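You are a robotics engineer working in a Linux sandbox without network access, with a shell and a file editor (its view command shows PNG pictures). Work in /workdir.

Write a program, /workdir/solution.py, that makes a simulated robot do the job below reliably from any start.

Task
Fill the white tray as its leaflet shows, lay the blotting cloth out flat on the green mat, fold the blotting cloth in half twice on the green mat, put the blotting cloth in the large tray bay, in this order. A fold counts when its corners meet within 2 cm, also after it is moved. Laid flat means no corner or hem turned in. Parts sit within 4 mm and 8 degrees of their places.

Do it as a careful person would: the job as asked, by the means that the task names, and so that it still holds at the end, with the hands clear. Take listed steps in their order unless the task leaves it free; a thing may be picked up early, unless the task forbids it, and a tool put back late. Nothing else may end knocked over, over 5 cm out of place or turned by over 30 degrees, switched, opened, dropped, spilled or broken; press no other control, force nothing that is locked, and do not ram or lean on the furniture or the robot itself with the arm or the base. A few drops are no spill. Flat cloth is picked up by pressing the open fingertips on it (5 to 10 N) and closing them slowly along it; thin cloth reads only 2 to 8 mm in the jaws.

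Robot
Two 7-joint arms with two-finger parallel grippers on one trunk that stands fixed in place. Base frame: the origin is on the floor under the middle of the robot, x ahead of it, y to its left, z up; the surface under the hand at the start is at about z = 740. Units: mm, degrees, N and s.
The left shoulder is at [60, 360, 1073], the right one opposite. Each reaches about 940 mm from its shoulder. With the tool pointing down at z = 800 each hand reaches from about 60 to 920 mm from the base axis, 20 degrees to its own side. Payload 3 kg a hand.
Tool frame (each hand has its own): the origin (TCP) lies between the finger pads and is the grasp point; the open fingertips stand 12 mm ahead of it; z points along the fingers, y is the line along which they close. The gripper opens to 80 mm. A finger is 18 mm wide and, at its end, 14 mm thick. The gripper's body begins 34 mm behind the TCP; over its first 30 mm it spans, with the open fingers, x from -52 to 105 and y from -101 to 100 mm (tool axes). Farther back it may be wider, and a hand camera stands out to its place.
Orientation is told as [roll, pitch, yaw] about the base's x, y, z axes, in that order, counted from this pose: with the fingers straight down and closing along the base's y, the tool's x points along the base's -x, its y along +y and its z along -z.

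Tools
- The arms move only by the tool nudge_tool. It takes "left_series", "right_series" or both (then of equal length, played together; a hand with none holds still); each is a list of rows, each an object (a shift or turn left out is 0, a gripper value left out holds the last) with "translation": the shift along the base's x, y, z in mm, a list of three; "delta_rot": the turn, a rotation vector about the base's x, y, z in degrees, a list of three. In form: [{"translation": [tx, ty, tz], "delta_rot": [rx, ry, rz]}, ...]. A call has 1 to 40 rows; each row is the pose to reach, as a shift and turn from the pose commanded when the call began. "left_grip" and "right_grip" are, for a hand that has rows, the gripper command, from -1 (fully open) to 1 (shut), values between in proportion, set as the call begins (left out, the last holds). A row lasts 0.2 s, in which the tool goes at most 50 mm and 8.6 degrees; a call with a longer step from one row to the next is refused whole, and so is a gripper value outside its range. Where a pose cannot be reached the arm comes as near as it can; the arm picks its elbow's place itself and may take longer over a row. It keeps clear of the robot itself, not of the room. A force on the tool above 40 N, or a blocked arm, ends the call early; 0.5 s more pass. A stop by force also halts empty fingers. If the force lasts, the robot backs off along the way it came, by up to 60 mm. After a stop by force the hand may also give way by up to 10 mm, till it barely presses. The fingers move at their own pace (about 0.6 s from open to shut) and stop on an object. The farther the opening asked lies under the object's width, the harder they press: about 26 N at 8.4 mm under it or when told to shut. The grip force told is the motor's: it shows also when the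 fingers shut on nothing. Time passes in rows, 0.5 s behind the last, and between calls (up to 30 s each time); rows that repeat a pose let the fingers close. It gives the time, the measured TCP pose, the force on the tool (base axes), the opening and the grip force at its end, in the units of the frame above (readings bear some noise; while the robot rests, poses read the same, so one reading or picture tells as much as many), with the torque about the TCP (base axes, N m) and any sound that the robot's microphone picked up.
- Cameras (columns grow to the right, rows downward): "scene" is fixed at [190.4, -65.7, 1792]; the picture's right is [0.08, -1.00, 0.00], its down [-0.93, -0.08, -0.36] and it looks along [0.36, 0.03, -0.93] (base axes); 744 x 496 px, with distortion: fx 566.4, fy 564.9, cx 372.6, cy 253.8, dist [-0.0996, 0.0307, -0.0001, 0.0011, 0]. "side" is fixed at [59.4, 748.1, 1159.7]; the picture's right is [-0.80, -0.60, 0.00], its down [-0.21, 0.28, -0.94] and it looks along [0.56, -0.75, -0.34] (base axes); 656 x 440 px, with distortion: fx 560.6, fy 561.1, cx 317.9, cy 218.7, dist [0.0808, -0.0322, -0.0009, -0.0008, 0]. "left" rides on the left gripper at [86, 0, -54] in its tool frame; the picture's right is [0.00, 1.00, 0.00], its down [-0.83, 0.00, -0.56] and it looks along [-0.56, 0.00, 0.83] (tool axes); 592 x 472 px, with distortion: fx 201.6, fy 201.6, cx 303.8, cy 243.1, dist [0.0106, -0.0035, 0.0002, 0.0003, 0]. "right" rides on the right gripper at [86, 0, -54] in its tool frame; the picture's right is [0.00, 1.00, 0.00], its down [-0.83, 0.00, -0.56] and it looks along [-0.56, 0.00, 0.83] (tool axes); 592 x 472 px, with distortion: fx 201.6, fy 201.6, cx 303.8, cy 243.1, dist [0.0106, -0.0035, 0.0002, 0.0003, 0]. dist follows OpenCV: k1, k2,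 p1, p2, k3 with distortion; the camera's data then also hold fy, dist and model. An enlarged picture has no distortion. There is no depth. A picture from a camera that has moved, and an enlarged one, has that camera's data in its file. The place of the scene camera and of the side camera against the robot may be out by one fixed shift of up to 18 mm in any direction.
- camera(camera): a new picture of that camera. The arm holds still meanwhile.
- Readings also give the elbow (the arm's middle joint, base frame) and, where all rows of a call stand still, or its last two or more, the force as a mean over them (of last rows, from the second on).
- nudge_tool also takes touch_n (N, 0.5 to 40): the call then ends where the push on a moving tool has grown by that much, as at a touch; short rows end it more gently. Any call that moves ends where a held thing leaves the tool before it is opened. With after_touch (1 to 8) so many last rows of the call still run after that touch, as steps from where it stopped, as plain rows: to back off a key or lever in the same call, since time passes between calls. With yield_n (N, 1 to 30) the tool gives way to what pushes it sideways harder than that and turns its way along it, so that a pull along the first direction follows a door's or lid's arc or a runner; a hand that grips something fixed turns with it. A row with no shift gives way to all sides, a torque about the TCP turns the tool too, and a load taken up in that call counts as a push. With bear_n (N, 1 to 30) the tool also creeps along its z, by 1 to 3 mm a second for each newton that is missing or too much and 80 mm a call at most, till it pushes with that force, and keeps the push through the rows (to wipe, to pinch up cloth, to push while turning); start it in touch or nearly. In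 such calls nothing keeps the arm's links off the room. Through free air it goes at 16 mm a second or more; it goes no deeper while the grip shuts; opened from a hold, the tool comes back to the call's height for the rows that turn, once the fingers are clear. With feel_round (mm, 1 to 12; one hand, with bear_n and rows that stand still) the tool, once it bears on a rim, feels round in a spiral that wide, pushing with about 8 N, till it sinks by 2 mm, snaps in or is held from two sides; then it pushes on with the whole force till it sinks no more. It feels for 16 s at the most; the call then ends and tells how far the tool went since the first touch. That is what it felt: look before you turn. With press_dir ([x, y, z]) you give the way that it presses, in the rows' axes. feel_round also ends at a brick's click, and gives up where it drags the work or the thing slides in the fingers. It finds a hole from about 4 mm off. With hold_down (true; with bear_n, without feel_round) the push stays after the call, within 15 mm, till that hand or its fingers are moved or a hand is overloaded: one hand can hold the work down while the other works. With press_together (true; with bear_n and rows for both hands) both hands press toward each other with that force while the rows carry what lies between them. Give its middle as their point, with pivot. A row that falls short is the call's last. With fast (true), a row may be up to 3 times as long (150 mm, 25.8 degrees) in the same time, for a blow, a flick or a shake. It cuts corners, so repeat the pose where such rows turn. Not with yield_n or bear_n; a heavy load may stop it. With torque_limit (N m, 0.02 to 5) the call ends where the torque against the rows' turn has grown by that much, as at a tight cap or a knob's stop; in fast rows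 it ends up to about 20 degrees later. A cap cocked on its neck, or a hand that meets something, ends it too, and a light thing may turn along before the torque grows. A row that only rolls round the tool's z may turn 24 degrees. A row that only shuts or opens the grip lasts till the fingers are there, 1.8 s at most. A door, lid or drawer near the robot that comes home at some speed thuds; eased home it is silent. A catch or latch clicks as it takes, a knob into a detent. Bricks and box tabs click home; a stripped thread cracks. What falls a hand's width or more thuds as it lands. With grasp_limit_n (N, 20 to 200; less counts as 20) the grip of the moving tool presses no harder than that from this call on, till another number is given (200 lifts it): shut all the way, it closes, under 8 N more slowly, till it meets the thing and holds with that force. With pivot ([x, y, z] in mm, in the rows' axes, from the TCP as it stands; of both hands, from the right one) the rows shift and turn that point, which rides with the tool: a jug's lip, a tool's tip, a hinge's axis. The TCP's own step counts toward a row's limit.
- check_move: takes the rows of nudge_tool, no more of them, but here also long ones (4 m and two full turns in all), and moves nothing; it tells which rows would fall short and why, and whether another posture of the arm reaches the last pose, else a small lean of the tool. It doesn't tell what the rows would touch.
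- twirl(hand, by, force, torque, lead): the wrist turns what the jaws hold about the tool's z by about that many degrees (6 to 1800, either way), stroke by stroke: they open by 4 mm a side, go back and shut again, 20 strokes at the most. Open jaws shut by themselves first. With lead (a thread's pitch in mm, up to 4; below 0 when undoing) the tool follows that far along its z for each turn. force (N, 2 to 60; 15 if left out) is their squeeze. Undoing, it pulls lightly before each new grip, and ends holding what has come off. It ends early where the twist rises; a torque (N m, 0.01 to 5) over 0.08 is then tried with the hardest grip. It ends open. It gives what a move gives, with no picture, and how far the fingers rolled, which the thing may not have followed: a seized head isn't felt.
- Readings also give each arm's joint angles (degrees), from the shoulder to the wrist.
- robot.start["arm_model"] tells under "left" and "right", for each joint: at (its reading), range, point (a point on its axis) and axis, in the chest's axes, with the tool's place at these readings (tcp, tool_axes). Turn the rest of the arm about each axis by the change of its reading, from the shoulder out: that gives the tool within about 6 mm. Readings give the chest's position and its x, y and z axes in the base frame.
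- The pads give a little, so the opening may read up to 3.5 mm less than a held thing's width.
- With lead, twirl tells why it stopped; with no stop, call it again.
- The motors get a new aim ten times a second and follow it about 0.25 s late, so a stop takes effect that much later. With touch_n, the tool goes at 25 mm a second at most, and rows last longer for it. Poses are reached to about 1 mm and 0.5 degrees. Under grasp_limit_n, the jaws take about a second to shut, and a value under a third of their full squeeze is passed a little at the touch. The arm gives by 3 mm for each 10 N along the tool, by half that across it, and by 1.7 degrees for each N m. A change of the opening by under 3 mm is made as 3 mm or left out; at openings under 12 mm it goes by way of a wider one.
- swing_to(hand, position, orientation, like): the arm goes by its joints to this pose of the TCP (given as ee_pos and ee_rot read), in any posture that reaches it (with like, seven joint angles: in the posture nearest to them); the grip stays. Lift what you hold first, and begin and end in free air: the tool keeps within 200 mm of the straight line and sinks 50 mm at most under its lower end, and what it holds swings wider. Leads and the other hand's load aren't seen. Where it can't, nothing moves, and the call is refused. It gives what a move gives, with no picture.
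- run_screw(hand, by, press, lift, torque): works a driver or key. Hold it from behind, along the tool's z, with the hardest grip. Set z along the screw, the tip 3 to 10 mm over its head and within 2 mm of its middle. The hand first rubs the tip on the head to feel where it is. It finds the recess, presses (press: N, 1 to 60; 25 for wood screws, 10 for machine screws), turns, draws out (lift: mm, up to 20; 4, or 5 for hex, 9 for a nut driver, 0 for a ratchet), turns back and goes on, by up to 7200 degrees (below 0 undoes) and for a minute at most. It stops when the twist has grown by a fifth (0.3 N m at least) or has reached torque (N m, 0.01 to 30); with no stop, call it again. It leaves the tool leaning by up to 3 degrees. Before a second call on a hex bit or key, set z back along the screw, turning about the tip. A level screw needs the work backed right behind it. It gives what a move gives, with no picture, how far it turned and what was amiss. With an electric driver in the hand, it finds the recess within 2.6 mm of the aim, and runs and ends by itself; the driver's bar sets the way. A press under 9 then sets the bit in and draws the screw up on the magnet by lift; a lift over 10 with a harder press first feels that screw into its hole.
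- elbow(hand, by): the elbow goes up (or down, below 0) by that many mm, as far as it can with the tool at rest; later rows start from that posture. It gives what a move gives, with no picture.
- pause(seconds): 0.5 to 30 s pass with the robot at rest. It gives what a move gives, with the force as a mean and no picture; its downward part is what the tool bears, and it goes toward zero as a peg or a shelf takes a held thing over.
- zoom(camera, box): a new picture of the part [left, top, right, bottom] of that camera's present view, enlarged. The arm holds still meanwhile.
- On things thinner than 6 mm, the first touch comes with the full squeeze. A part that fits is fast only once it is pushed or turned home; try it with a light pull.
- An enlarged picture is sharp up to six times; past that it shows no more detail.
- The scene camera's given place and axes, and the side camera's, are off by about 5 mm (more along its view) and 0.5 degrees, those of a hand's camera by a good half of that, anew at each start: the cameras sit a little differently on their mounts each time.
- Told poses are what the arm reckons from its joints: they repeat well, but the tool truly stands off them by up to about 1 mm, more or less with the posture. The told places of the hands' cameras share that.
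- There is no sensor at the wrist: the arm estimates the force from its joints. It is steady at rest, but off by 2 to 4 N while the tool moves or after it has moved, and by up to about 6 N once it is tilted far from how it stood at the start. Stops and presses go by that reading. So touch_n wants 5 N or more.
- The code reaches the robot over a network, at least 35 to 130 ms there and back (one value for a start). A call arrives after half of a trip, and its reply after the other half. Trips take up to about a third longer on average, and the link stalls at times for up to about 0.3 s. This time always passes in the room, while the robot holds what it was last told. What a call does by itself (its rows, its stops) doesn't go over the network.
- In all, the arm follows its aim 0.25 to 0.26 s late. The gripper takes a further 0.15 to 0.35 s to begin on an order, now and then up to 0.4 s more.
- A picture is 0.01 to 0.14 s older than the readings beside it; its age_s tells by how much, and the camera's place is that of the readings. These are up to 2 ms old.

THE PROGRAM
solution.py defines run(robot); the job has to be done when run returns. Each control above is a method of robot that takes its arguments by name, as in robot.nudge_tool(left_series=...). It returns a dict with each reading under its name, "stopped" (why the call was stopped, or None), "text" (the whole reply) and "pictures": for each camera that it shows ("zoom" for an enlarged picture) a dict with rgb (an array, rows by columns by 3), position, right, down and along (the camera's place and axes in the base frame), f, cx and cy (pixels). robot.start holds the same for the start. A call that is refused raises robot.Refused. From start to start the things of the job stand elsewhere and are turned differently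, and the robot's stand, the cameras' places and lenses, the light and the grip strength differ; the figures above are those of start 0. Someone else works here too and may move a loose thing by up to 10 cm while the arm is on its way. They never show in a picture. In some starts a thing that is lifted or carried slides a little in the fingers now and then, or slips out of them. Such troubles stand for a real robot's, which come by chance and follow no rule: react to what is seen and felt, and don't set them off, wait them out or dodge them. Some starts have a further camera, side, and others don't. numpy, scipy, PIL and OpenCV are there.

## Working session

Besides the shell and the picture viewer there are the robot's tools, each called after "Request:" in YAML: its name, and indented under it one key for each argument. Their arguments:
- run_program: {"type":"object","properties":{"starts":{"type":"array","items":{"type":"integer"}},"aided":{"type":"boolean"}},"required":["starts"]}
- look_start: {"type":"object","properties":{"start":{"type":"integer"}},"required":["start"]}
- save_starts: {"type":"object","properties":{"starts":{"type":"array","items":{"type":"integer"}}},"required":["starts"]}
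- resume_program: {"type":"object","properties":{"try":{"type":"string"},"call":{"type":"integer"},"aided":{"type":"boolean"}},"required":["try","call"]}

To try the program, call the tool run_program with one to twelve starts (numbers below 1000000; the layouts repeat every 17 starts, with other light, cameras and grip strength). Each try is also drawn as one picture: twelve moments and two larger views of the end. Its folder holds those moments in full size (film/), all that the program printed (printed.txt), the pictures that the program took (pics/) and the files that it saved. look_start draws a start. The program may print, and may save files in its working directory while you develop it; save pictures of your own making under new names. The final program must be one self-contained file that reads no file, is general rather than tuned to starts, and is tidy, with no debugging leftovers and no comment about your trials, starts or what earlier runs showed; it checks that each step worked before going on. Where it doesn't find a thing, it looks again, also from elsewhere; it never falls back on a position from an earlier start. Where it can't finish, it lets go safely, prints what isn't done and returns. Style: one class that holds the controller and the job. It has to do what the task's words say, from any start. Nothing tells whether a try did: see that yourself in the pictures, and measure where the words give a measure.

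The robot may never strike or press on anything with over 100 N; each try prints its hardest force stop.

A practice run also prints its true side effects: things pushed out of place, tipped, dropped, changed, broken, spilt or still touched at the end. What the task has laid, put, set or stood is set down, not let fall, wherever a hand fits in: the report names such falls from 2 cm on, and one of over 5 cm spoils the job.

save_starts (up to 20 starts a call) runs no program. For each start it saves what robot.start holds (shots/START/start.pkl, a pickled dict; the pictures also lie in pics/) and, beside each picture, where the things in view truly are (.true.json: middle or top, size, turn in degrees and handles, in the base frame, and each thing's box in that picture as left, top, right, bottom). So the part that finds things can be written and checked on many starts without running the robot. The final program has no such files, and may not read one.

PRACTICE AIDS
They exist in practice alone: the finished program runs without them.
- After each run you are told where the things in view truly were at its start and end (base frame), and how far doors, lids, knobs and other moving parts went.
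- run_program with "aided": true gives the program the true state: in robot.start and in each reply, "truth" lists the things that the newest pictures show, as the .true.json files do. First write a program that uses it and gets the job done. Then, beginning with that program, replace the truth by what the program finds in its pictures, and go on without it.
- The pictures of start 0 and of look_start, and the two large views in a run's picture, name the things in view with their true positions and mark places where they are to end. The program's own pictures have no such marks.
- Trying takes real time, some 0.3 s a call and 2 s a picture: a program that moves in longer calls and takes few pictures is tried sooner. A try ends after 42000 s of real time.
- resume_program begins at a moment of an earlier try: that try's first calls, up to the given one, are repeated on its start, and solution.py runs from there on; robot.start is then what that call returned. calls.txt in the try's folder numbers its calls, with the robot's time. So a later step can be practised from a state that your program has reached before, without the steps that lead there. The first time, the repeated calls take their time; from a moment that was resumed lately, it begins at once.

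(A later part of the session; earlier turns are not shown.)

```bash
cd /workdir; wc -l dev/*.py; cat dev/mk.sh
```

```text
    41 dev/base.py
    35 dev/edge.py
    10 dev/emb.py
    10 dev/keys.py
    41 dev/kin.py
    30 dev/lv.py
    38 dev/meas1.py
    35 dev/meas2.py
    11 dev/mont.py
     7 dev/off.py
    53 dev/offc.py
     6 dev/offp.py
    36 dev/offv.py
   212 dev/old_p5.py
    91 dev/p0_head.py
   114 dev/p1_shapes.py
   149 dev/p2_motion.py
   273 dev/p3_vision.py
   192 dev/p4_look.py
   320 dev/p5_cloth.py
   272 dev/p6_parts.py
    86 dev/p7_main.py
    52 dev/t_aid.py
    30 dev/t_all.py
    25 dev/t_butt.py
    18 dev/t_cal.py
    93 dev/t_cloth1.py
    79 dev/t_cloth2.py
   131 dev/t_cloth3.py
    45 dev/t_dry.py
     5 dev/t_emb.py
    29 dev/t_f2.py
    37 dev/t_f3.py
    35 dev/t_f4.py
     8 dev/t_fill.py
    28 dev/t_fold.py
    25 dev/t_fold2.py
    17 dev/t_head.py
    36 dev/t_head2.py
     4 dev/t_key.py
    35 dev/t_log.py
    26 dev/t_pack.py
    15 dev/t_pinch.py
    16 dev/t_pinch2.py
    41 dev/t_r1.py
     8 dev/t_r2.py
    16 dev/t_r3.py
    23 dev/t_rep.py
    20 dev/t_s1.py
    11 dev/t_s2.py
    44 dev/t_v1.py
    16 dev/t_v2.py
    19 dev/t_v3.py
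    33 dev/t_v4.py
     6 dev/tail.py
    20 dev/topv.py
     6 dev/truth.py
  3114 total
#!/bin/bash
# mk.sh [test file]: build solution.py; the test file is appended inside the class (overrides)
cd /workdir/dev
{ cat p0_head.py p1_shapes.py p3_vision.py; echo 'class Job:'; cat p2_motion.py p4_look.py p6_parts.py p5_cloth.py p7_main.py; [ -n "$1" ] && { echo '    _run, _play = run, play'; cat t_log.py t_emb.py; for f in "$@"; do cat ../$f; done; }; printf '\n\ndef run(robot):\n    Job(robot).run()\n'; } > ../solution.py
cd ..; python3 -m py_compile solution.py && wc -l solution.py
```

```bash
cd /workdir; cat dev/p5_cloth.py
```

```text
    # ---------------------------------------------------------------- holding cloth

    def tips(self, hand, point, yaw, opening=0.0, lean=(0.0, 0.0)):
        """The pose that puts the fingertips at a point, leaning outward if the reach demands it."""
        rot = self.leaned(hand, point + UP * TIP, yaw, lean, spare=8.0)[1]
        tcp = point - TIP * rot[:, 2]
        return tcp + UP * (point[2] - lowest((tcp, rot), opening)[0]), rot

    def level_tips(self, hand, point, yaw, opening):
        """As tips, but with both fingertips at one height: the hand leans only across its jaws."""
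        for pitch in sorted(range(-30, 31, 2), key=abs):
            rot = tool_rot(yaw, pitch * toward(yaw)[:2])
            tcp = point - TIP * rot[:, 2]
            pose = tcp + UP * (point[2] - lowest((tcp, rot), opening)[0]), rot
            if self.spare_reach(hand, pose) > 4:
                break
        return pose

    def press(self, poses, depth):
        """Lower hands to their poses and by that depth beyond, so slowly at the end that they don't knock."""
        heights = np.linspace(8, -depth, int((8 + depth) / 2.5) + 2)
        paths = {h: self.route(h, [(point + UP * 10, rot)], 8) + [(point + UP * z, rot) for z in heights]
                 for h, (point, rot) in poses.items()}
        if not self.play(paths) and any(self.pose(h)[0][2] > point[2] + 4 for h, (point, _) in poses.items()):
            raise Unfinished("something stopped the hands on their way down")

    def reach_cloth(self, poses, opening):
        """Bring open fingertips over their poses and see that the cloth is still there."""
        for hand, (point, rot) in poses.items():
            if not self.travel({hand: (point + UP * 24, rot)}, opening=opening):
                raise Unfinished("the hands did not get to the cloth")
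        for hand in poses:
            self.check_cloth(hand)

    def shut_on_cloth(self, hands):
        self.at_cloth = list(hands)
        self.grip(hands, 0)
        self.grip(hands, 0)
        if not self.holds_cloth(hands):
            raise Unfinished("the cloth was not caught")

    def line_grasp(self, right, left, inset=0.0):
        """Poses for both hands near the ends of a line across the cloth, or by that inset beside it."""
        along = unit(left - right)
        inward = np.cross(UP, along) * inset
        return {"right": self.level_tips("right", right + inward + along * PINCH_SIDE, heading(along), PINCH),
                "left": self.level_tips("left", left + inward - along * PINCH_SIDE, heading(-along), PINCH)}

    def pinch(self, poses):
        """Pinch one layer of cloth with both hands."""
        self.reach_cloth(poses, PINCH)
        self.press(poses, 3.5)
        self.shut_on_cloth(HANDS)

    def holds_cloth(self, hands):
        return all(self.width(hand) > 0.8 for hand in hands)

    def carry_cloth(self, steps):
        """Lead the hands through poses, step by step, and check that they still hold the cloth."""
        hands = list(steps[0])
        for _ in range(3):
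            self.play({h: [step[h] for step in steps] for h in hands})
            if not self.holds_cloth(hands):
                raise Unfinished("the cloth left the fingers")
            gaps = [max(norm(self.pose(h)[0] - step[h][0]) for h in hands) for step in steps]
            if gaps[-1] < 8:
                return
            steps = steps[int(np.argmin(gaps)):]
            self.raise_elbows(hands)
        raise Unfinished("the arms could not follow the cloth's way")

    def trailing(self, hand, point, yaw, opening=0.0, lean=(0.0, 0.0)):
        """As tips, but near the arm's own base the hand leans so that its wrist stays farther out."""
        out = (point - self.shoulder[hand])[:2]
        return self.tips(hand, point, yaw, opening, lean - unit(out) * np.clip(0.15 * (440 - norm(out)), 0, 34))

    def pair(self, middle, angle, span, lean=(0.0, 0.0), opening=0.0):
        """Both hands on a level line of that heading, the left one ahead, their cameras outward."""
        half = toward(angle) * span / 2
        return {"left": self.trailing("left", middle + half, angle + 180, opening),
                "right": self.trailing("right", middle - half, angle, opening, lean)}

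    @staticmethod
    def laying_way(hang, drag, last):
        """Way (ahead, up) of the fingertips that lays down cloth hanging from them, its far end at 0.

        The end touches down earlier and is dragged to its place, which keeps its hem from turning in.
        """
        count = int((hang + drag) / 10)
        way = [(-drag - 20, hang + 48), (-drag - 16, hang + 34), (-drag - 9, hang + 21)]
        return way + [((hang + 4) * k - drag * (1 - k) ** 2, last + (hang + 12 - last) * (1 - k))
                      for k in np.arange(count + 1) / count]

    # ---------------------------------------------------------------- laying the cloth out

    def cloth_place(self):
        """Middle of the flat cloth on the mat: at easy reach, and as far left as the tray allows."""
        mat = self.things["mat"]
        tray = local(mat, carry(self.things["tray"], SOLIDS["tray"]))
        left = np.clip(tray[:, 1].min() - 32, CLOTH + 8 - MAT_SIZE[1] / 2, MAT_SIZE[1] / 2 - 15)
        room = (MAT_SIZE[0] - CLOTH) / 2 - 14
        return carry(mat, [np.clip(485 - mat[0][0], -room, room - 24), left - CLOTH / 2, 0])

    def shortfall(self, edge, ahead, span):
        """By how much the hands must stop short of a line on the mat, so that the left one clears the tray."""
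        points = carry(self.things["tray"], FULL_TRAY)
        for short in (0, 30, 50, 70):
            pose = self.pair(edge - ahead * short, heading(ahead) + 90, span)["left"]
            if clearance(pose, PINCH, points) > 5 and lowest(pose, PINCH)[1] > BENCH + 18:
                break
        return short

    def lay_out(self, right, left):
        """Lift the cloth by the edge between two corners and lay it on the mat, away from the robot."""
        angle = heading(left - right)
        self.pinch(self.line_grasp(right, left, PINCH / 2 + HEM))
        hang, span = CLOTH - PINCH - HEM, CLOTH - 2 * PINCH_SIDE + 2
        held = {h: at_height(carry(self.aim[h], [0, 0, TIP]), BENCH + 6) for h in HANDS}
        first_span, forward = norm(held["left"] - held["right"]), max(0.0, 510 - held["right"][0])
        lean, steps = np.array([5, 18]) * (angle < 45), []
        for k in ease(np.arange(1, 25) / 24):
            turned, width = angle + (90 - angle) * k, first_span + (span - first_span) * min(1, 3 * k)
            middle = held["right"] + toward(turned) * width / 2 + [forward * k, 0, (hang + 85) * k]
            steps.append(self.pair(middle, turned, width, lean * min(1, 6 * k, 2 - 2 * k)))
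        self.carry_cloth(steps)
        self.raise_elbows()
        ahead, beside = self.things["mat"][1].T[:2]
        square, touch = heading(beside), self.cloth_place() - ahead * CLOTH / 2
        short = self.shortfall(touch + ahead * (hang + 4), ahead, span)
        touch = touch - ahead * short
        way = [touch + ahead * s + UP * z for s, z in self.laying_way(hang, min(100.0, touch[0] - 290), 11)]
        over = at_height(way[0], middle[2])
        self.carry_cloth([self.pair(middle + (over - middle) * [k ** 2, k, k], 90 + (square - 90) * k, span)
                          for k in ease(np.arange(1, 25) / 24)])
        self.raise_elbows()
        self.carry_cloth([self.pair(point, square, span) for point in [(over + way[0]) / 2] + way])
        edge = touch + ahead * hang
        for opening in (0, 14, 28, 42):
            self.move(self.pair(edge - ahead * opening / 2 - UP * 2, square, span, opening=opening), 3.5, opening=opening)
        self.shift(HANDS, UP * 30, 10)
        self.park(["left"])
        for side, pull in ((1, 46), (-1, 28)):
            self.draw_hem(edge - ahead * 9 + beside * side * span / 2, ahead * pull + beside * side * 3, square, 0)
        if short:
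            self.draw_hem(edge + ahead * 40, ahead * short, square - 90, 80)

    def draw_hem(self, spot, by, yaw, opening):
        """Draw the cloth along with the right hand's fingertips on its hem."""
        self.travel({"right": self.tips("right", spot + UP * 28, yaw)}, BENCH + 60, opening=opening)
        self.press({"right": self.tips("right", spot, yaw)}, 2)
        self.move({"right": self.tips("right", spot + by - UP * 2, yaw)}, 5)
        self.shift(["right"], UP * 50, 15)

    # ---------------------------------------------------------------- folding

    @staticmethod
    def end_grasp(edge, along, tilt=None):
        tilt = 72 / (END_PINCH + 14.5) if tilt is None else tilt
        """The pose that takes both layers at a strip's end: one finger on them, one on the mat beyond."""
        return edge + along * (END_PINCH / 2 - 4) + UP * TIP, tool_rot(heading(along) + 90, along[:2] * tilt)

    def strip_place(self, middle, beside):
        """Where the middle of the strip's open edge is to lie, so that a hand fits at its left end."""
        mat, ahead, points = self.things["mat"], np.cross(beside, UP), self.obstacles()
        nearest = max(410.0, mat[0][0] - MAT_SIZE[0] / 2 + 55)

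        def cost(place):
            left, right = place + beside * (CLOTH / 2 + 4), place - beside * (CLOTH / 2 + 4)
            gap = min(beyond_tray(self.things["tray"], line(left, left + ahead * CLOTH / 2)[:, :3]).min() - 3,
                      clearance(self.end_grasp(left + ahead * CLOTH / 2 * END_SHARE, -beside), END_PINCH, points))
            over = -MAT_SIZE[1] / 2 - local(mat, right)[1]
            return (5 * max(0, 6 - gap) + max(0, over + 25) * 0.3 + max(0, over + 8)
                    + 0.05 * abs((place - middle) @ beside) + 0.08 * abs(place[0] - nearest - 10))

        return min((middle + ahead * (x - middle[0]) + beside * y
                    for x in nearest + np.arange(-20, 51, 10) for y in range(-40, 31, 2)), key=cost)

    def fold_across(self):
        """First fold: both hands lift the cloth's middle line and lay it down away from the robot."""
        near_left, near_right, far_right, far_left = self.corners(self.cloth)
        left, right = (near_left + far_left) / 2, (near_right + far_right) / 2
        angle = heading(left - right)
        left, right = self.edge_point(left, toward(angle)), self.edge_point(right, -toward(angle))
        self.pinch(self.line_grasp(right, left))
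        middle, span = (left + right) / 2, norm(left - right) - 2 * PINCH_SIDE
        hang, (ahead, beside) = (CLOTH - PINCH) / 2, self.things["mat"][1].T[:2]
        place, square = self.strip_place(middle, beside), heading(beside)
        way = [place + ahead * s + UP * z for s, z in self.laying_way(hang, 20, 9) + [(hang + 10, 6)]]
        rise = way[0] - middle
        self.carry_cloth([self.pair(middle + rise * [k ** 3, k ** 3, k] + UP * 6 * (1 - k),
                                    angle + (square - angle) * k ** 3, span) for k in ease(np.arange(1, 15) / 14)]
                         + [self.pair(point, square, span) for point in way])
        self.grip(HANDS, 24, 3)
        self.move({h: [(self.aim[h][0] + ahead * s + UP * z, self.aim[h][1]) for s, z in ((18, 8), (30, 45))]
                   for h in HANDS}, 12)

    def load(self, hand):
        """Force and torque on a hand at rest."""
        self.play({hand: [self.aim[hand]] * 3})
        return np.r_[self.state[hand + "_wrist_force"], self.state[hand + "_ft_torque"]]

    def take_end(self, hand, edge, along):
        """Take both layers at the strip's end: the finger on the mat pushes them against the other."""
        tilt = 72 / (END_PINCH + 14.5)
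        self.reach_cloth({hand: self.end_grasp(edge, along)}, END_PINCH)
        for _ in range(4):
            point, rot = self.end_grasp(edge, along, tilt)
            self.move({hand: [(point + UP * 12, rot), (point + UP * 5, rot)]}, 6)
            free = self.load(hand)
            self.move({hand: (point - UP * 5, rot)}, 2.5)
            load = self.load(hand) - free
            lever = 1000 * np.cross(along, UP) @ load[3:] / max(load[2], 8.0)
            print('lv', round(lever), end=' ')
            if -18 < lever < 15:
                break
            tilt = np.clip(tilt + 0.015 * (lever + 2), 0.5, 2.4)
        self.play({hand: [(point - UP * 5 + along * (END_PINCH / 2 - 2) * k, rot) for k in (0.1, 0.45, 0.8, 1, 1, 1)]},
                  0, grasp_limit_n=40)
        self.shut_on_cloth([hand])

    def pinning(self, pin, along, opening=0.0):
        """The pose in which one fingertip stays on a point while the other, a little raised, moves off along."""
        rot = tool_rot(heading(along) + 90, along[:2] * 4)
        return pin - TIP * rot[:, 2] + rot[:, 1] * np.sign(rot[:, 1] @ along) * opening / 2, rot

    def spread_jaws(self, hand, pin, along, widest):
        """Hold the cloth down with one finger while the other smooths it out."""
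        self.press({hand: self.pinning(pin, along)}, 0)
        for opening in range(16, widest + 1, 16):
            self.move({hand: self.pinning(pin, along, opening)}, 4, opening=opening)
        self.shift([hand], UP * 50, 12)

    def fold_over(self):
        """Second fold: the right hand turns the strip's left end over like a page, onto its right end."""
        near_left, near_right, far_right, far_left = self.corners(self.cloth)
        along = unit(near_right + far_right - near_left - far_left)

        def ends(share):
            return (self.edge_point(near_left + (far_left - near_left) * share, -along),
                    self.edge_point(near_right + (far_right - near_right) * share, along))

        left, right = ends(END_SHARE)
        start, stop = END_PINCH - 6, norm(right - left) - END_PINCH + 4 + self.over
        radius = (stop - END_PINCH + 4) / 2 - 6
        way = [(start + 3, 14), (start + 18, 30), (start + 50, 62), (stop - radius - 20, radius - 4)]
        way += [(stop - radius * (1 - np.sin(a)), max(12, radius * np.cos(a))) for a in np.radians(range(0, 91, 15))]
        self.take_end("right", left, along)
        self.sub('0')
        course = unit(right - left + np.cross(along, UP) * 5)
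        goals = [self.tips("right", left + course * s + UP * z, heading(along) + 90) for s, z in way]
        self.carry_cloth([{"right": pose} for pose in self.route("right", goals, 10)])
        self.sub('lo')
        self.spread_jaws("right", left + course * stop + UP * 1.5, along, 64)
        self.sub('rel')
        for share in (0.68, 0.28):
            pin = ends(share)[1] - along * (END_PINCH + 44) + UP * 0.5
            self.move({"right": self.pinning(pin + UP * 50, along)}, 20, opening=0)
            self.spread_jaws("right", pin, along, 80)
            self.sub('un')

    # ---------------------------------------------------------------- putting the cloth away

    def way_into_bay(self, hand, yaw):
        """The heading at which to lay the packet in the bay, where it first touches, and where the hand ends."""
        tray, options = self.things["tray"], []
        bay, parts = carry(tray, [*BAY, TRAY_FLOOR]), self.obstacles("tray")
        for angle in heading(tray[1][:, 0]) + np.array([45, 135, 225, 315]):
            touch, end = bay + toward(angle) * 100, bay - toward(angle) * (95 - CORNER_DEPTH)
            pose = self.tips(hand, end + UP * 6, angle)
            options.append((abs(wrap(angle - yaw)) + 10 * max(0, abs(self.roll(hand, end, angle)) - 130)
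                            + 30 * norm(yaw_and_lean(pose[1])[1])
                            + 50 * max(0, 8 - clearance(pose, 64, parts)), angle, touch, end))
        return min(options, key=lambda option: option[0])[1:]

    def take_corner(self, hand):
        """Lift the packet by its open corner, where all four layers end; returns the way it points."""
        _, corner, _, opposite = self.corners(self.cloth)
        inward = unit(opposite - corner)
        yaw, spot = heading(inward), corner + inward * CORNER_DEPTH
        grasp = self.tips(hand, spot, yaw, 80, inward[:2] * self.pitch)
        self.reach_cloth({hand: grasp}, 80)
        for _ in range(4):
            self.move({hand: (grasp[0] + UP * 10, grasp[1])}, 8)
            self.grip([hand], 80)
            self.press({hand: grasp}, 0.8)
            if self.play({hand: [self.aim[hand]]}, 0, grasp_limit_n=40):
                break
        self.shut_on_cloth([hand])
        self.sub('sh')
        self.carry_cloth([{hand: self.tips(hand, spot + inward * 80 * k * k + UP * (4 + (PACKET_HANG + 75) * k), yaw,
                                           0, inward[:2] * self.pitch)} for k in ease(np.arange(1, 17) / 16)])
        self.sub('up')
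        return yaw

    def lay_packet(self, hand, angle, touch, end):
        """Lay the hanging packet down from the point where it first touches, and smooth the held corner."""
        lean = toward(angle)[:2] * self.pitch
        way = [touch + UP * (PACKET_HANG + z) for z in (65, 45, 28, 20)]
        way += [touch + (end - touch) * k + UP * (6 + (PACKET_HANG + 14) * (1 - k) ** 1.25) for k in np.arange(1, 21) / 20]
        self.carry_cloth([{hand: self.tips(hand, point, angle, 0, lean)} for point in way])
        self.sub('dn')
        self.grip([hand], 64, 4)
        self.shift([hand], UP * 45, 15)
        self.grip([hand], 0)
        self.sub('op')
        self.move({hand: [self.tips(hand, end + toward(angle) * s + UP * z, angle)
                          for s, z in ((50, 40), (50, 7), (-22, 6), (-22, 50))]}, 8)

    def put_away(self):
        """Carry the packet to the bay and lay it there."""
        hand = "right"
        yaw = self.take_corner(hand)
        for _ in range(3):
            angle, touch, end = self.way_into_bay(hand, yaw)
            over = self.tips(hand, at_height(touch, BENCH + PACKET_HANG + 79), angle, 0, toward(angle)[:2] * self.pitch)
            self.carry_cloth([{hand: pose} for pose in self.between(hand, self.aim[hand], over, ease(np.arange(1, 21) / 20))])
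            if self.still_there(self.look(hand), "tray"):
                break
        self.lay_packet(hand, angle, touch, end)
```

```bash
cd /workdir; cat dev/p0_head.py dev/p2_motion.py dev/p7_main.py
```

```text
"""Fill the build-up tray, lay the blotting cloth flat, fold it twice and put it in the tray."""
from contextlib import suppress
from functools import partial
from itertools import product

import cv2
import numpy as np
from scipy.optimize import least_squares
from scipy.spatial.transform import Rotation

# Units: mm, degrees, N. A pose is a pair (position, rotation matrix) in the base frame.
HANDS = ("left", "right")
UP = np.array([0.0, 0.0, 1.0])
DOWN = np.diag([-1.0, 1.0, -1.0])   # tool axes with the fingers straight down
BENCH = 740.0                       # height of the bench top
TIP = 12.3                          # fingertips ahead of the TCP

# Arm: wrist centre behind and beside the TCP, its reach, and the middle of the hand's roll range.
WRIST_BACK, WRIST_SIDE, WRIST_REACH = 207.0, 88.0, 712.0
ROLL_MIDDLE = {"left": -45.0, "right": 45.0}
ROLL_SPAN = 150.0
PARK = {"left": (290.0, 600.0, 1060.0), "right": (290.0, -660.0, 1060.0)}

# Cloth: its side, the jaws' opening for a pinch, and how far from a side edge the pinch is made.
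CLOTH, PINCH, PINCH_SIDE = 270.0, 38.0, 14.0
HEM = 5.0                           # cloth left outside the jaws when an edge is pinched
END_PINCH = 34.0                    # opening for taking two layers at a strip's end
END_SHARE = 0.62                    # where that is done, from the strip's open edge to its crease
CORNER_DEPTH = 24.0                 # how far from its open corner the folded cloth is taken
PACKET_HANG = 170.0                 # how far it then hangs down
CLOTH_STEPS = ["lay the cloth out flat", "fold it once", "fold it a second time", "put it in the bay"]


class Unfinished(Exception):
    """A step could not be done."""


def other(hand):
    return HANDS[hand == "left"]


def unit(v):
    v = np.asarray(v, float)
    return v / np.linalg.norm(v)


def norm(v):
    return float(np.linalg.norm(v))


def turn(vector):
    """Rotation matrix of a rotation vector in degrees."""
    return Rotation.from_rotvec(np.radians(vector)).as_matrix()


def turn_vector(rot):
    return np.degrees(Rotation.from_matrix(rot).as_rotvec())


def wrap(angle, period=360.0):
    return (angle + period / 2) % period - period / 2


def heading(v):
    return float(np.degrees(np.arctan2(v[1], v[0])))


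def toward(angle):
    return np.array([np.cos(np.radians(angle)), np.sin(np.radians(angle)), 0.0])


def at_height(point, z):
    return np.array([point[0], point[1], z], float)


def ease(t):
    return t * t * (3 - 2 * t)


def tool_rot(yaw, lean=(0.0, 0.0)):
    """Tool axes for a yaw and a lean (degrees by which the fingers point toward +x and +y)."""
    return turn([lean[1], -lean[0], 0.0]) @ turn(UP * yaw) @ DOWN


def yaw_and_lean(rot):
    """Inverse of tool_rot."""
    z = rot[:, 2]
    side = max(np.hypot(z[0], z[1]), 1e-9)
    lean = z[:2] / side * np.degrees(np.arctan2(side, -z[2]))
    return heading(-(turn([lean[1], -lean[0], 0.0]).T @ rot)[:, 0]), lean


    # ---------------------------------------------------------------- moving the arms

    def pose(self, hand):
        """The measured pose of a hand."""
        rot = Rotation.from_euler("xyz", self.state[hand + "_ee_rot"], degrees=True).as_matrix()
        return np.array(self.state[hand + "_ee_pos"], float), rot @ DOWN

    def width(self, hand):
        return float(self.state[hand + "_width"])

    def roll(self, hand, point, yaw):
        """How far a yaw lies from the middle of the wrist's range at that point."""
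        return wrap(yaw - heading(point - self.shoulder[hand]) - ROLL_MIDDLE[hand])

    def spare_reach(self, hand, pose):
        """How much farther the arm could stretch at that pose."""
        z = pose[1][:, 2]
        arm = pose[0] - WRIST_BACK * z - self.shoulder[hand]
        along = arm @ z
        return WRIST_REACH - np.hypot(along, norm(arm - along * z) - WRIST_SIDE)

    def reaches(self, hand, pose):
        return (self.spare_reach(hand, pose) > 0
                and abs(self.roll(hand, pose[0], yaw_and_lean(pose[1])[0])) < ROLL_SPAN)

    def leaned(self, hand, point, yaw, lean=(0.0, 0.0), spare=4.0):
        """The pose at that point, leaning outward by no more than the arm's reach demands."""
        out = unit((point - self.shoulder[hand])[:2])
        for extra in np.arange(0.0, 45.0, 0.5):
            pose = point, tool_rot(yaw, np.asarray(lean) + extra * out)
            if self.spare_reach(hand, pose) > spare:
                break
        return pose

    def between(self, hand, a, b, shares):
        """Poses from a to b, the wrist rolling the way that its range allows."""
        (yaw_a, lean_a), (yaw_b, lean_b) = yaw_and_lean(a[1]), yaw_and_lean(b[1])
        swing = heading(b[0] - self.shoulder[hand]) - heading(a[0] - self.shoulder[hand])
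        by = self.roll(hand, b[0], yaw_b) - self.roll(hand, a[0], yaw_a) + swing
        if abs(wrap(by)) < 15:
            by = wrap(by)
        return [(a[0] + s * (b[0] - a[0]), tool_rot(yaw_a + s * by, lean_a + s * (lean_b - lean_a)))
                for s in shares]

    def row_count(self, hand, a, b, step):
        probe = [a] + self.between(hand, a, b, np.arange(1, 9) / 8)
        angle = sum(norm(turn_vector(q[1] @ p[1].T)) for p, q in zip(probe, probe[1:]))
        return int(max(1, np.ceil(norm(b[0] - a[0]) / step), np.ceil(angle / 7.8)))

    def route(self, hand, goals, step):
        """Rows that lead from the commanded pose through the goals."""
        path = [self.aim[hand]]
        for goal in goals:
            count = self.row_count(hand, path[-1], goal, step)
            path += self.between(hand, path[-1], goal, np.arange(1, count + 1) / count)
        return path[1:]

    def rows(self, hand, path):
        point, rot = self.aim[hand]
        return [{"translation": (p - point).tolist(), "delta_rot": turn_vector(r @ rot.T).tolist()}
                for p, r in path]

    def play(self, paths, opening=None, **options):
        """Run the hands through their paths together. Returns False if they did not get to the end."""
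        count = max(len(path) for path in paths.values())
        paths = {h: [self.aim[h]] + path + path[-1:] * (count - len(path)) for h, path in paths.items()}
        fine = {h: [] for h in paths}
        for i in range(count):
            pieces = max(self.row_count(h, p[i], p[i + 1], 49.0) for h, p in paths.items())
            for h, p in paths.items():
                fine[h] += self.between(h, p[i], p[i + 1], np.arange(1, pieces + 1) / pieces)
        if opening is not None:
            options.update({h + "_grip": float(np.clip(1 - opening / 40, -1, 1)) for h in paths})
        total = len(next(iter(fine.values())))
        size = int(np.ceil(total / np.ceil(total / 40)))
        for first in range(0, total, size):
            part = {h: path[first:first + size] for h, path in fine.items()}
            series = {h + "_series": self.rows(h, path) for h, path in part.items()}
            self.state = self.robot.nudge_tool(**series, **options)
            stopped = self.state["stopped"] is not None
            stopped |= any(norm(self.pose(h)[0] - path[-1][0]) > 14 for h, path in part.items())
            stopped |= "out of reach" in self.state["text"]
            for h, path in part.items():
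                self.aim[h] = self.pose(h) if stopped else path[-1]
            if stopped:
                return False
        return True

    def move(self, goals, step=45.0, **options):
        """Move hands straight to a pose, or through a list of poses."""
        paths = {h: self.route(h, g if isinstance(g, list) else [g], step) for h, g in goals.items()}
        return self.play(paths, **options)

    def shift(self, hands, by, step=45.0, **options):
        return self.move({h: (self.aim[h][0] + by, self.aim[h][1]) for h in hands}, step, **options)

    def grip(self, hands, opening, rows=1):
        """Open the jaws to a width, or shut them (0), standing still."""
        self.play({h: [self.aim[h]] * rows for h in hands}, opening, grasp_limit_n=40)

    def travel(self, goals, height=BENCH + 170, **options):
        """Go up, across and down to the goals."""
        routes = {}
        for hand, goal in goals.items():
            point, rot = self.aim[hand]
            routes[hand] = [goal]
            if goal[0][2] < height:
                routes[hand].insert(0, (at_height(goal[0], height), goal[1]))
            if point[2] < height:
                routes[hand].insert(0, (at_height(point, height), rot))
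        return self.move(routes, 48.0, **options)

    def park(self, hands=HANDS):
        """Take hands out of the scene camera's view of the bench."""
        goals = {}
        for hand in hands:
            point = np.array(PARK[hand])
            if norm(self.aim[hand][0] - point) > 20:
                yaw = heading(point - self.shoulder[hand]) + ROLL_MIDDLE[hand]
                now = self.roll(hand, self.aim[hand][0], yaw_and_lean(self.aim[hand][1])[0])
                goals[hand] = point, tool_rot(yaw + np.clip(now, -70, 70))
        if goals and not self.travel(goals):
            for hand, goal in goals.items():
                self.raise_elbows([hand])
                self.travel({hand: goal})
        for hand in hands:
            self.untwist(hand)

    def untwist(self, hand):
        """Swing an arm whose shoulder has twisted back to its plain posture, the tool ending where it is."""
        point, rot = self.pose(hand)
        if abs(self.state[hand + "_joint angles"][2]) > 25 and point[2] > BENCH + 250:
            sign, bearing = (-1 if hand == "left" else 1), heading(point - self.shoulder[hand])
            roll = self.roll(hand, point, yaw_and_lean(rot)[0]) + ROLL_MIDDLE[hand]
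            with suppress(self.robot.Refused):
                self.state = self.robot.swing_to(
                    hand=hand, position=self.state[hand + "_ee_pos"], orientation=self.state[hand + "_ee_rot"],
                    like=[sign * bearing, -35, 0, 155, 0, 60, -sign * roll])
                self.aim[hand] = self.pose(hand)

    def raise_elbows(self, hands=HANDS):
        """Bring elbows that have drifted sideways back up, the tools at rest."""
        for hand in hands:
            point, rot = self.pose(hand)
            side = unit(np.cross(UP, point - WRIST_BACK * rot[:, 2] - self.shoulder[hand]))
            if abs((self.state[hand + "_elbow"] - self.shoulder[hand]) @ side) > 110:
                self.state = self.robot.elbow(hand=hand, by=300)


    # ---------------------------------------------------------------- the job

    def __init__(self, robot):
        self.robot, self.state = robot, robot.start
        self.aim = {hand: self.pose(hand) for hand in HANDS}
        self.shoulder = {"left": np.array([60.0, 360.0, 1073.0]), "right": np.array([60.0, -360.0, 1073.0])}
        self.errors = {camera: np.zeros(6) for camera in ("scene", *HANDS)}
        self.white, self.things, self.scene, self.filled = {}, {}, [], []
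        self.overview, self.tray_home, self.cloth, self.rest_shifted = None, None, None, False
        self.at_cloth, self.stage = [], 0
        self.troubles = (Unfinished, robot.Refused)

    def let_go(self):
        """Set down on the mat what cloth the hands still hold, and take them away."""
        self.aim = {hand: self.pose(hand) for hand in HANDS}
        hands = [hand for hand in self.at_cloth if 0.8 < self.width(hand) < 20]
        self.at_cloth = []
        if hands:
            middle = np.mean([self.aim[hand][0] for hand in hands], axis=0)
            if middle[2] > BENCH + 80:
                self.shift(hands, at_height(self.cloth_place(), middle[2]) - middle - [60, 0, 0], 15)
            height = middle[2] - BENCH - TIP - 12
            self.shift(hands, [height / 2, 0, -height], 10)
            self.grip(hands, 50, 3)
        self.park()

    def attempt(self, step, *arguments):
        """Try a step; where it goes wrong, say so and let go."""
        try:
            return step(*arguments)
        except self.troubles as trouble:
            print(f"Trying again: {trouble}.")
            self.let_go()
            return None

    def cloth_stage(self):
        """What the cloth's outline shows: 1 flat, 2 folded once, 3 folded twice, 4 in the bay, 0 none of these."""
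        corners = np.array(self.corners(self.cloth))
        sides = np.linalg.norm(corners - np.roll(corners, -1, axis=0), axis=1)
        if (np.abs(local(self.things["tray"], self.cloth)[:, :2] - BAY) < np.divide(BAY_SIZE, 2) + 5).all():
            return 4
        if (np.abs(local(self.things["mat"], self.cloth)[:, :2]) > np.divide(MAT_SIZE, 2) + 5).any():
            return 0
        if area(self.cloth) > 0.975 * CLOTH ** 2 and all(corner_angle(self.cloth, c) < 125 for c in corners):
            return 1
        if (np.abs(sides - [CLOTH, CLOTH / 2] * 2) < 16).all():
            return 2
        return 3 if (np.abs(sides - CLOTH / 2) < 24).all() else 0

    def cloth_edge(self):
        """The corners to lift the cloth by: those of its right edge, or of its far one once it is on the mat."""
        _, near_right, far_right, far_left = self.corners(self.cloth)
        return (near_right, far_right) if local(self.things["mat"], near_right)[1] > 60 else (far_right, far_left)

    def spread_cloth(self):
        if self.make_room():
            self.see_cloth()
        self.lay_out(*self.cloth_edge())

    def stow_cloth(self):
        """Lay the cloth out, fold it twice and put it away, choosing each step by how the cloth lies."""
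        steps = self.spread_cloth, self.fold_across, self.fold_over, self.put_away
        self.see_cloth()
        for _ in range(12):
            self.attempt(steps[self.stage])
            self.see_cloth(carry(self.things["tray"], [*BAY, 0]) if self.stage == 3 else self.cloth_place())
            seen = self.cloth_stage()
            self.stage = seen if seen <= self.stage + 1 else 0
            if self.stage == len(steps):
                return
        raise Unfinished("the cloth did not lie as it should")

    def run(self):
        try:
            self.calibrate()
            self.fill_tray()
            self.stow_cloth()
            self.fill_tray()
        except self.troubles as trouble:
            with suppress(*self.troubles):
                self.let_go()
            left = [f"put the {part} in the tray" for part in PLACES if part not in self.filled]
            print(f"Stopped: {trouble}. Not done: {', '.join(left + CLOTH_STEPS[self.stage:])}.")
        else:
            print("Done: the tray is filled and the folded cloth lies in its large bay.")
```

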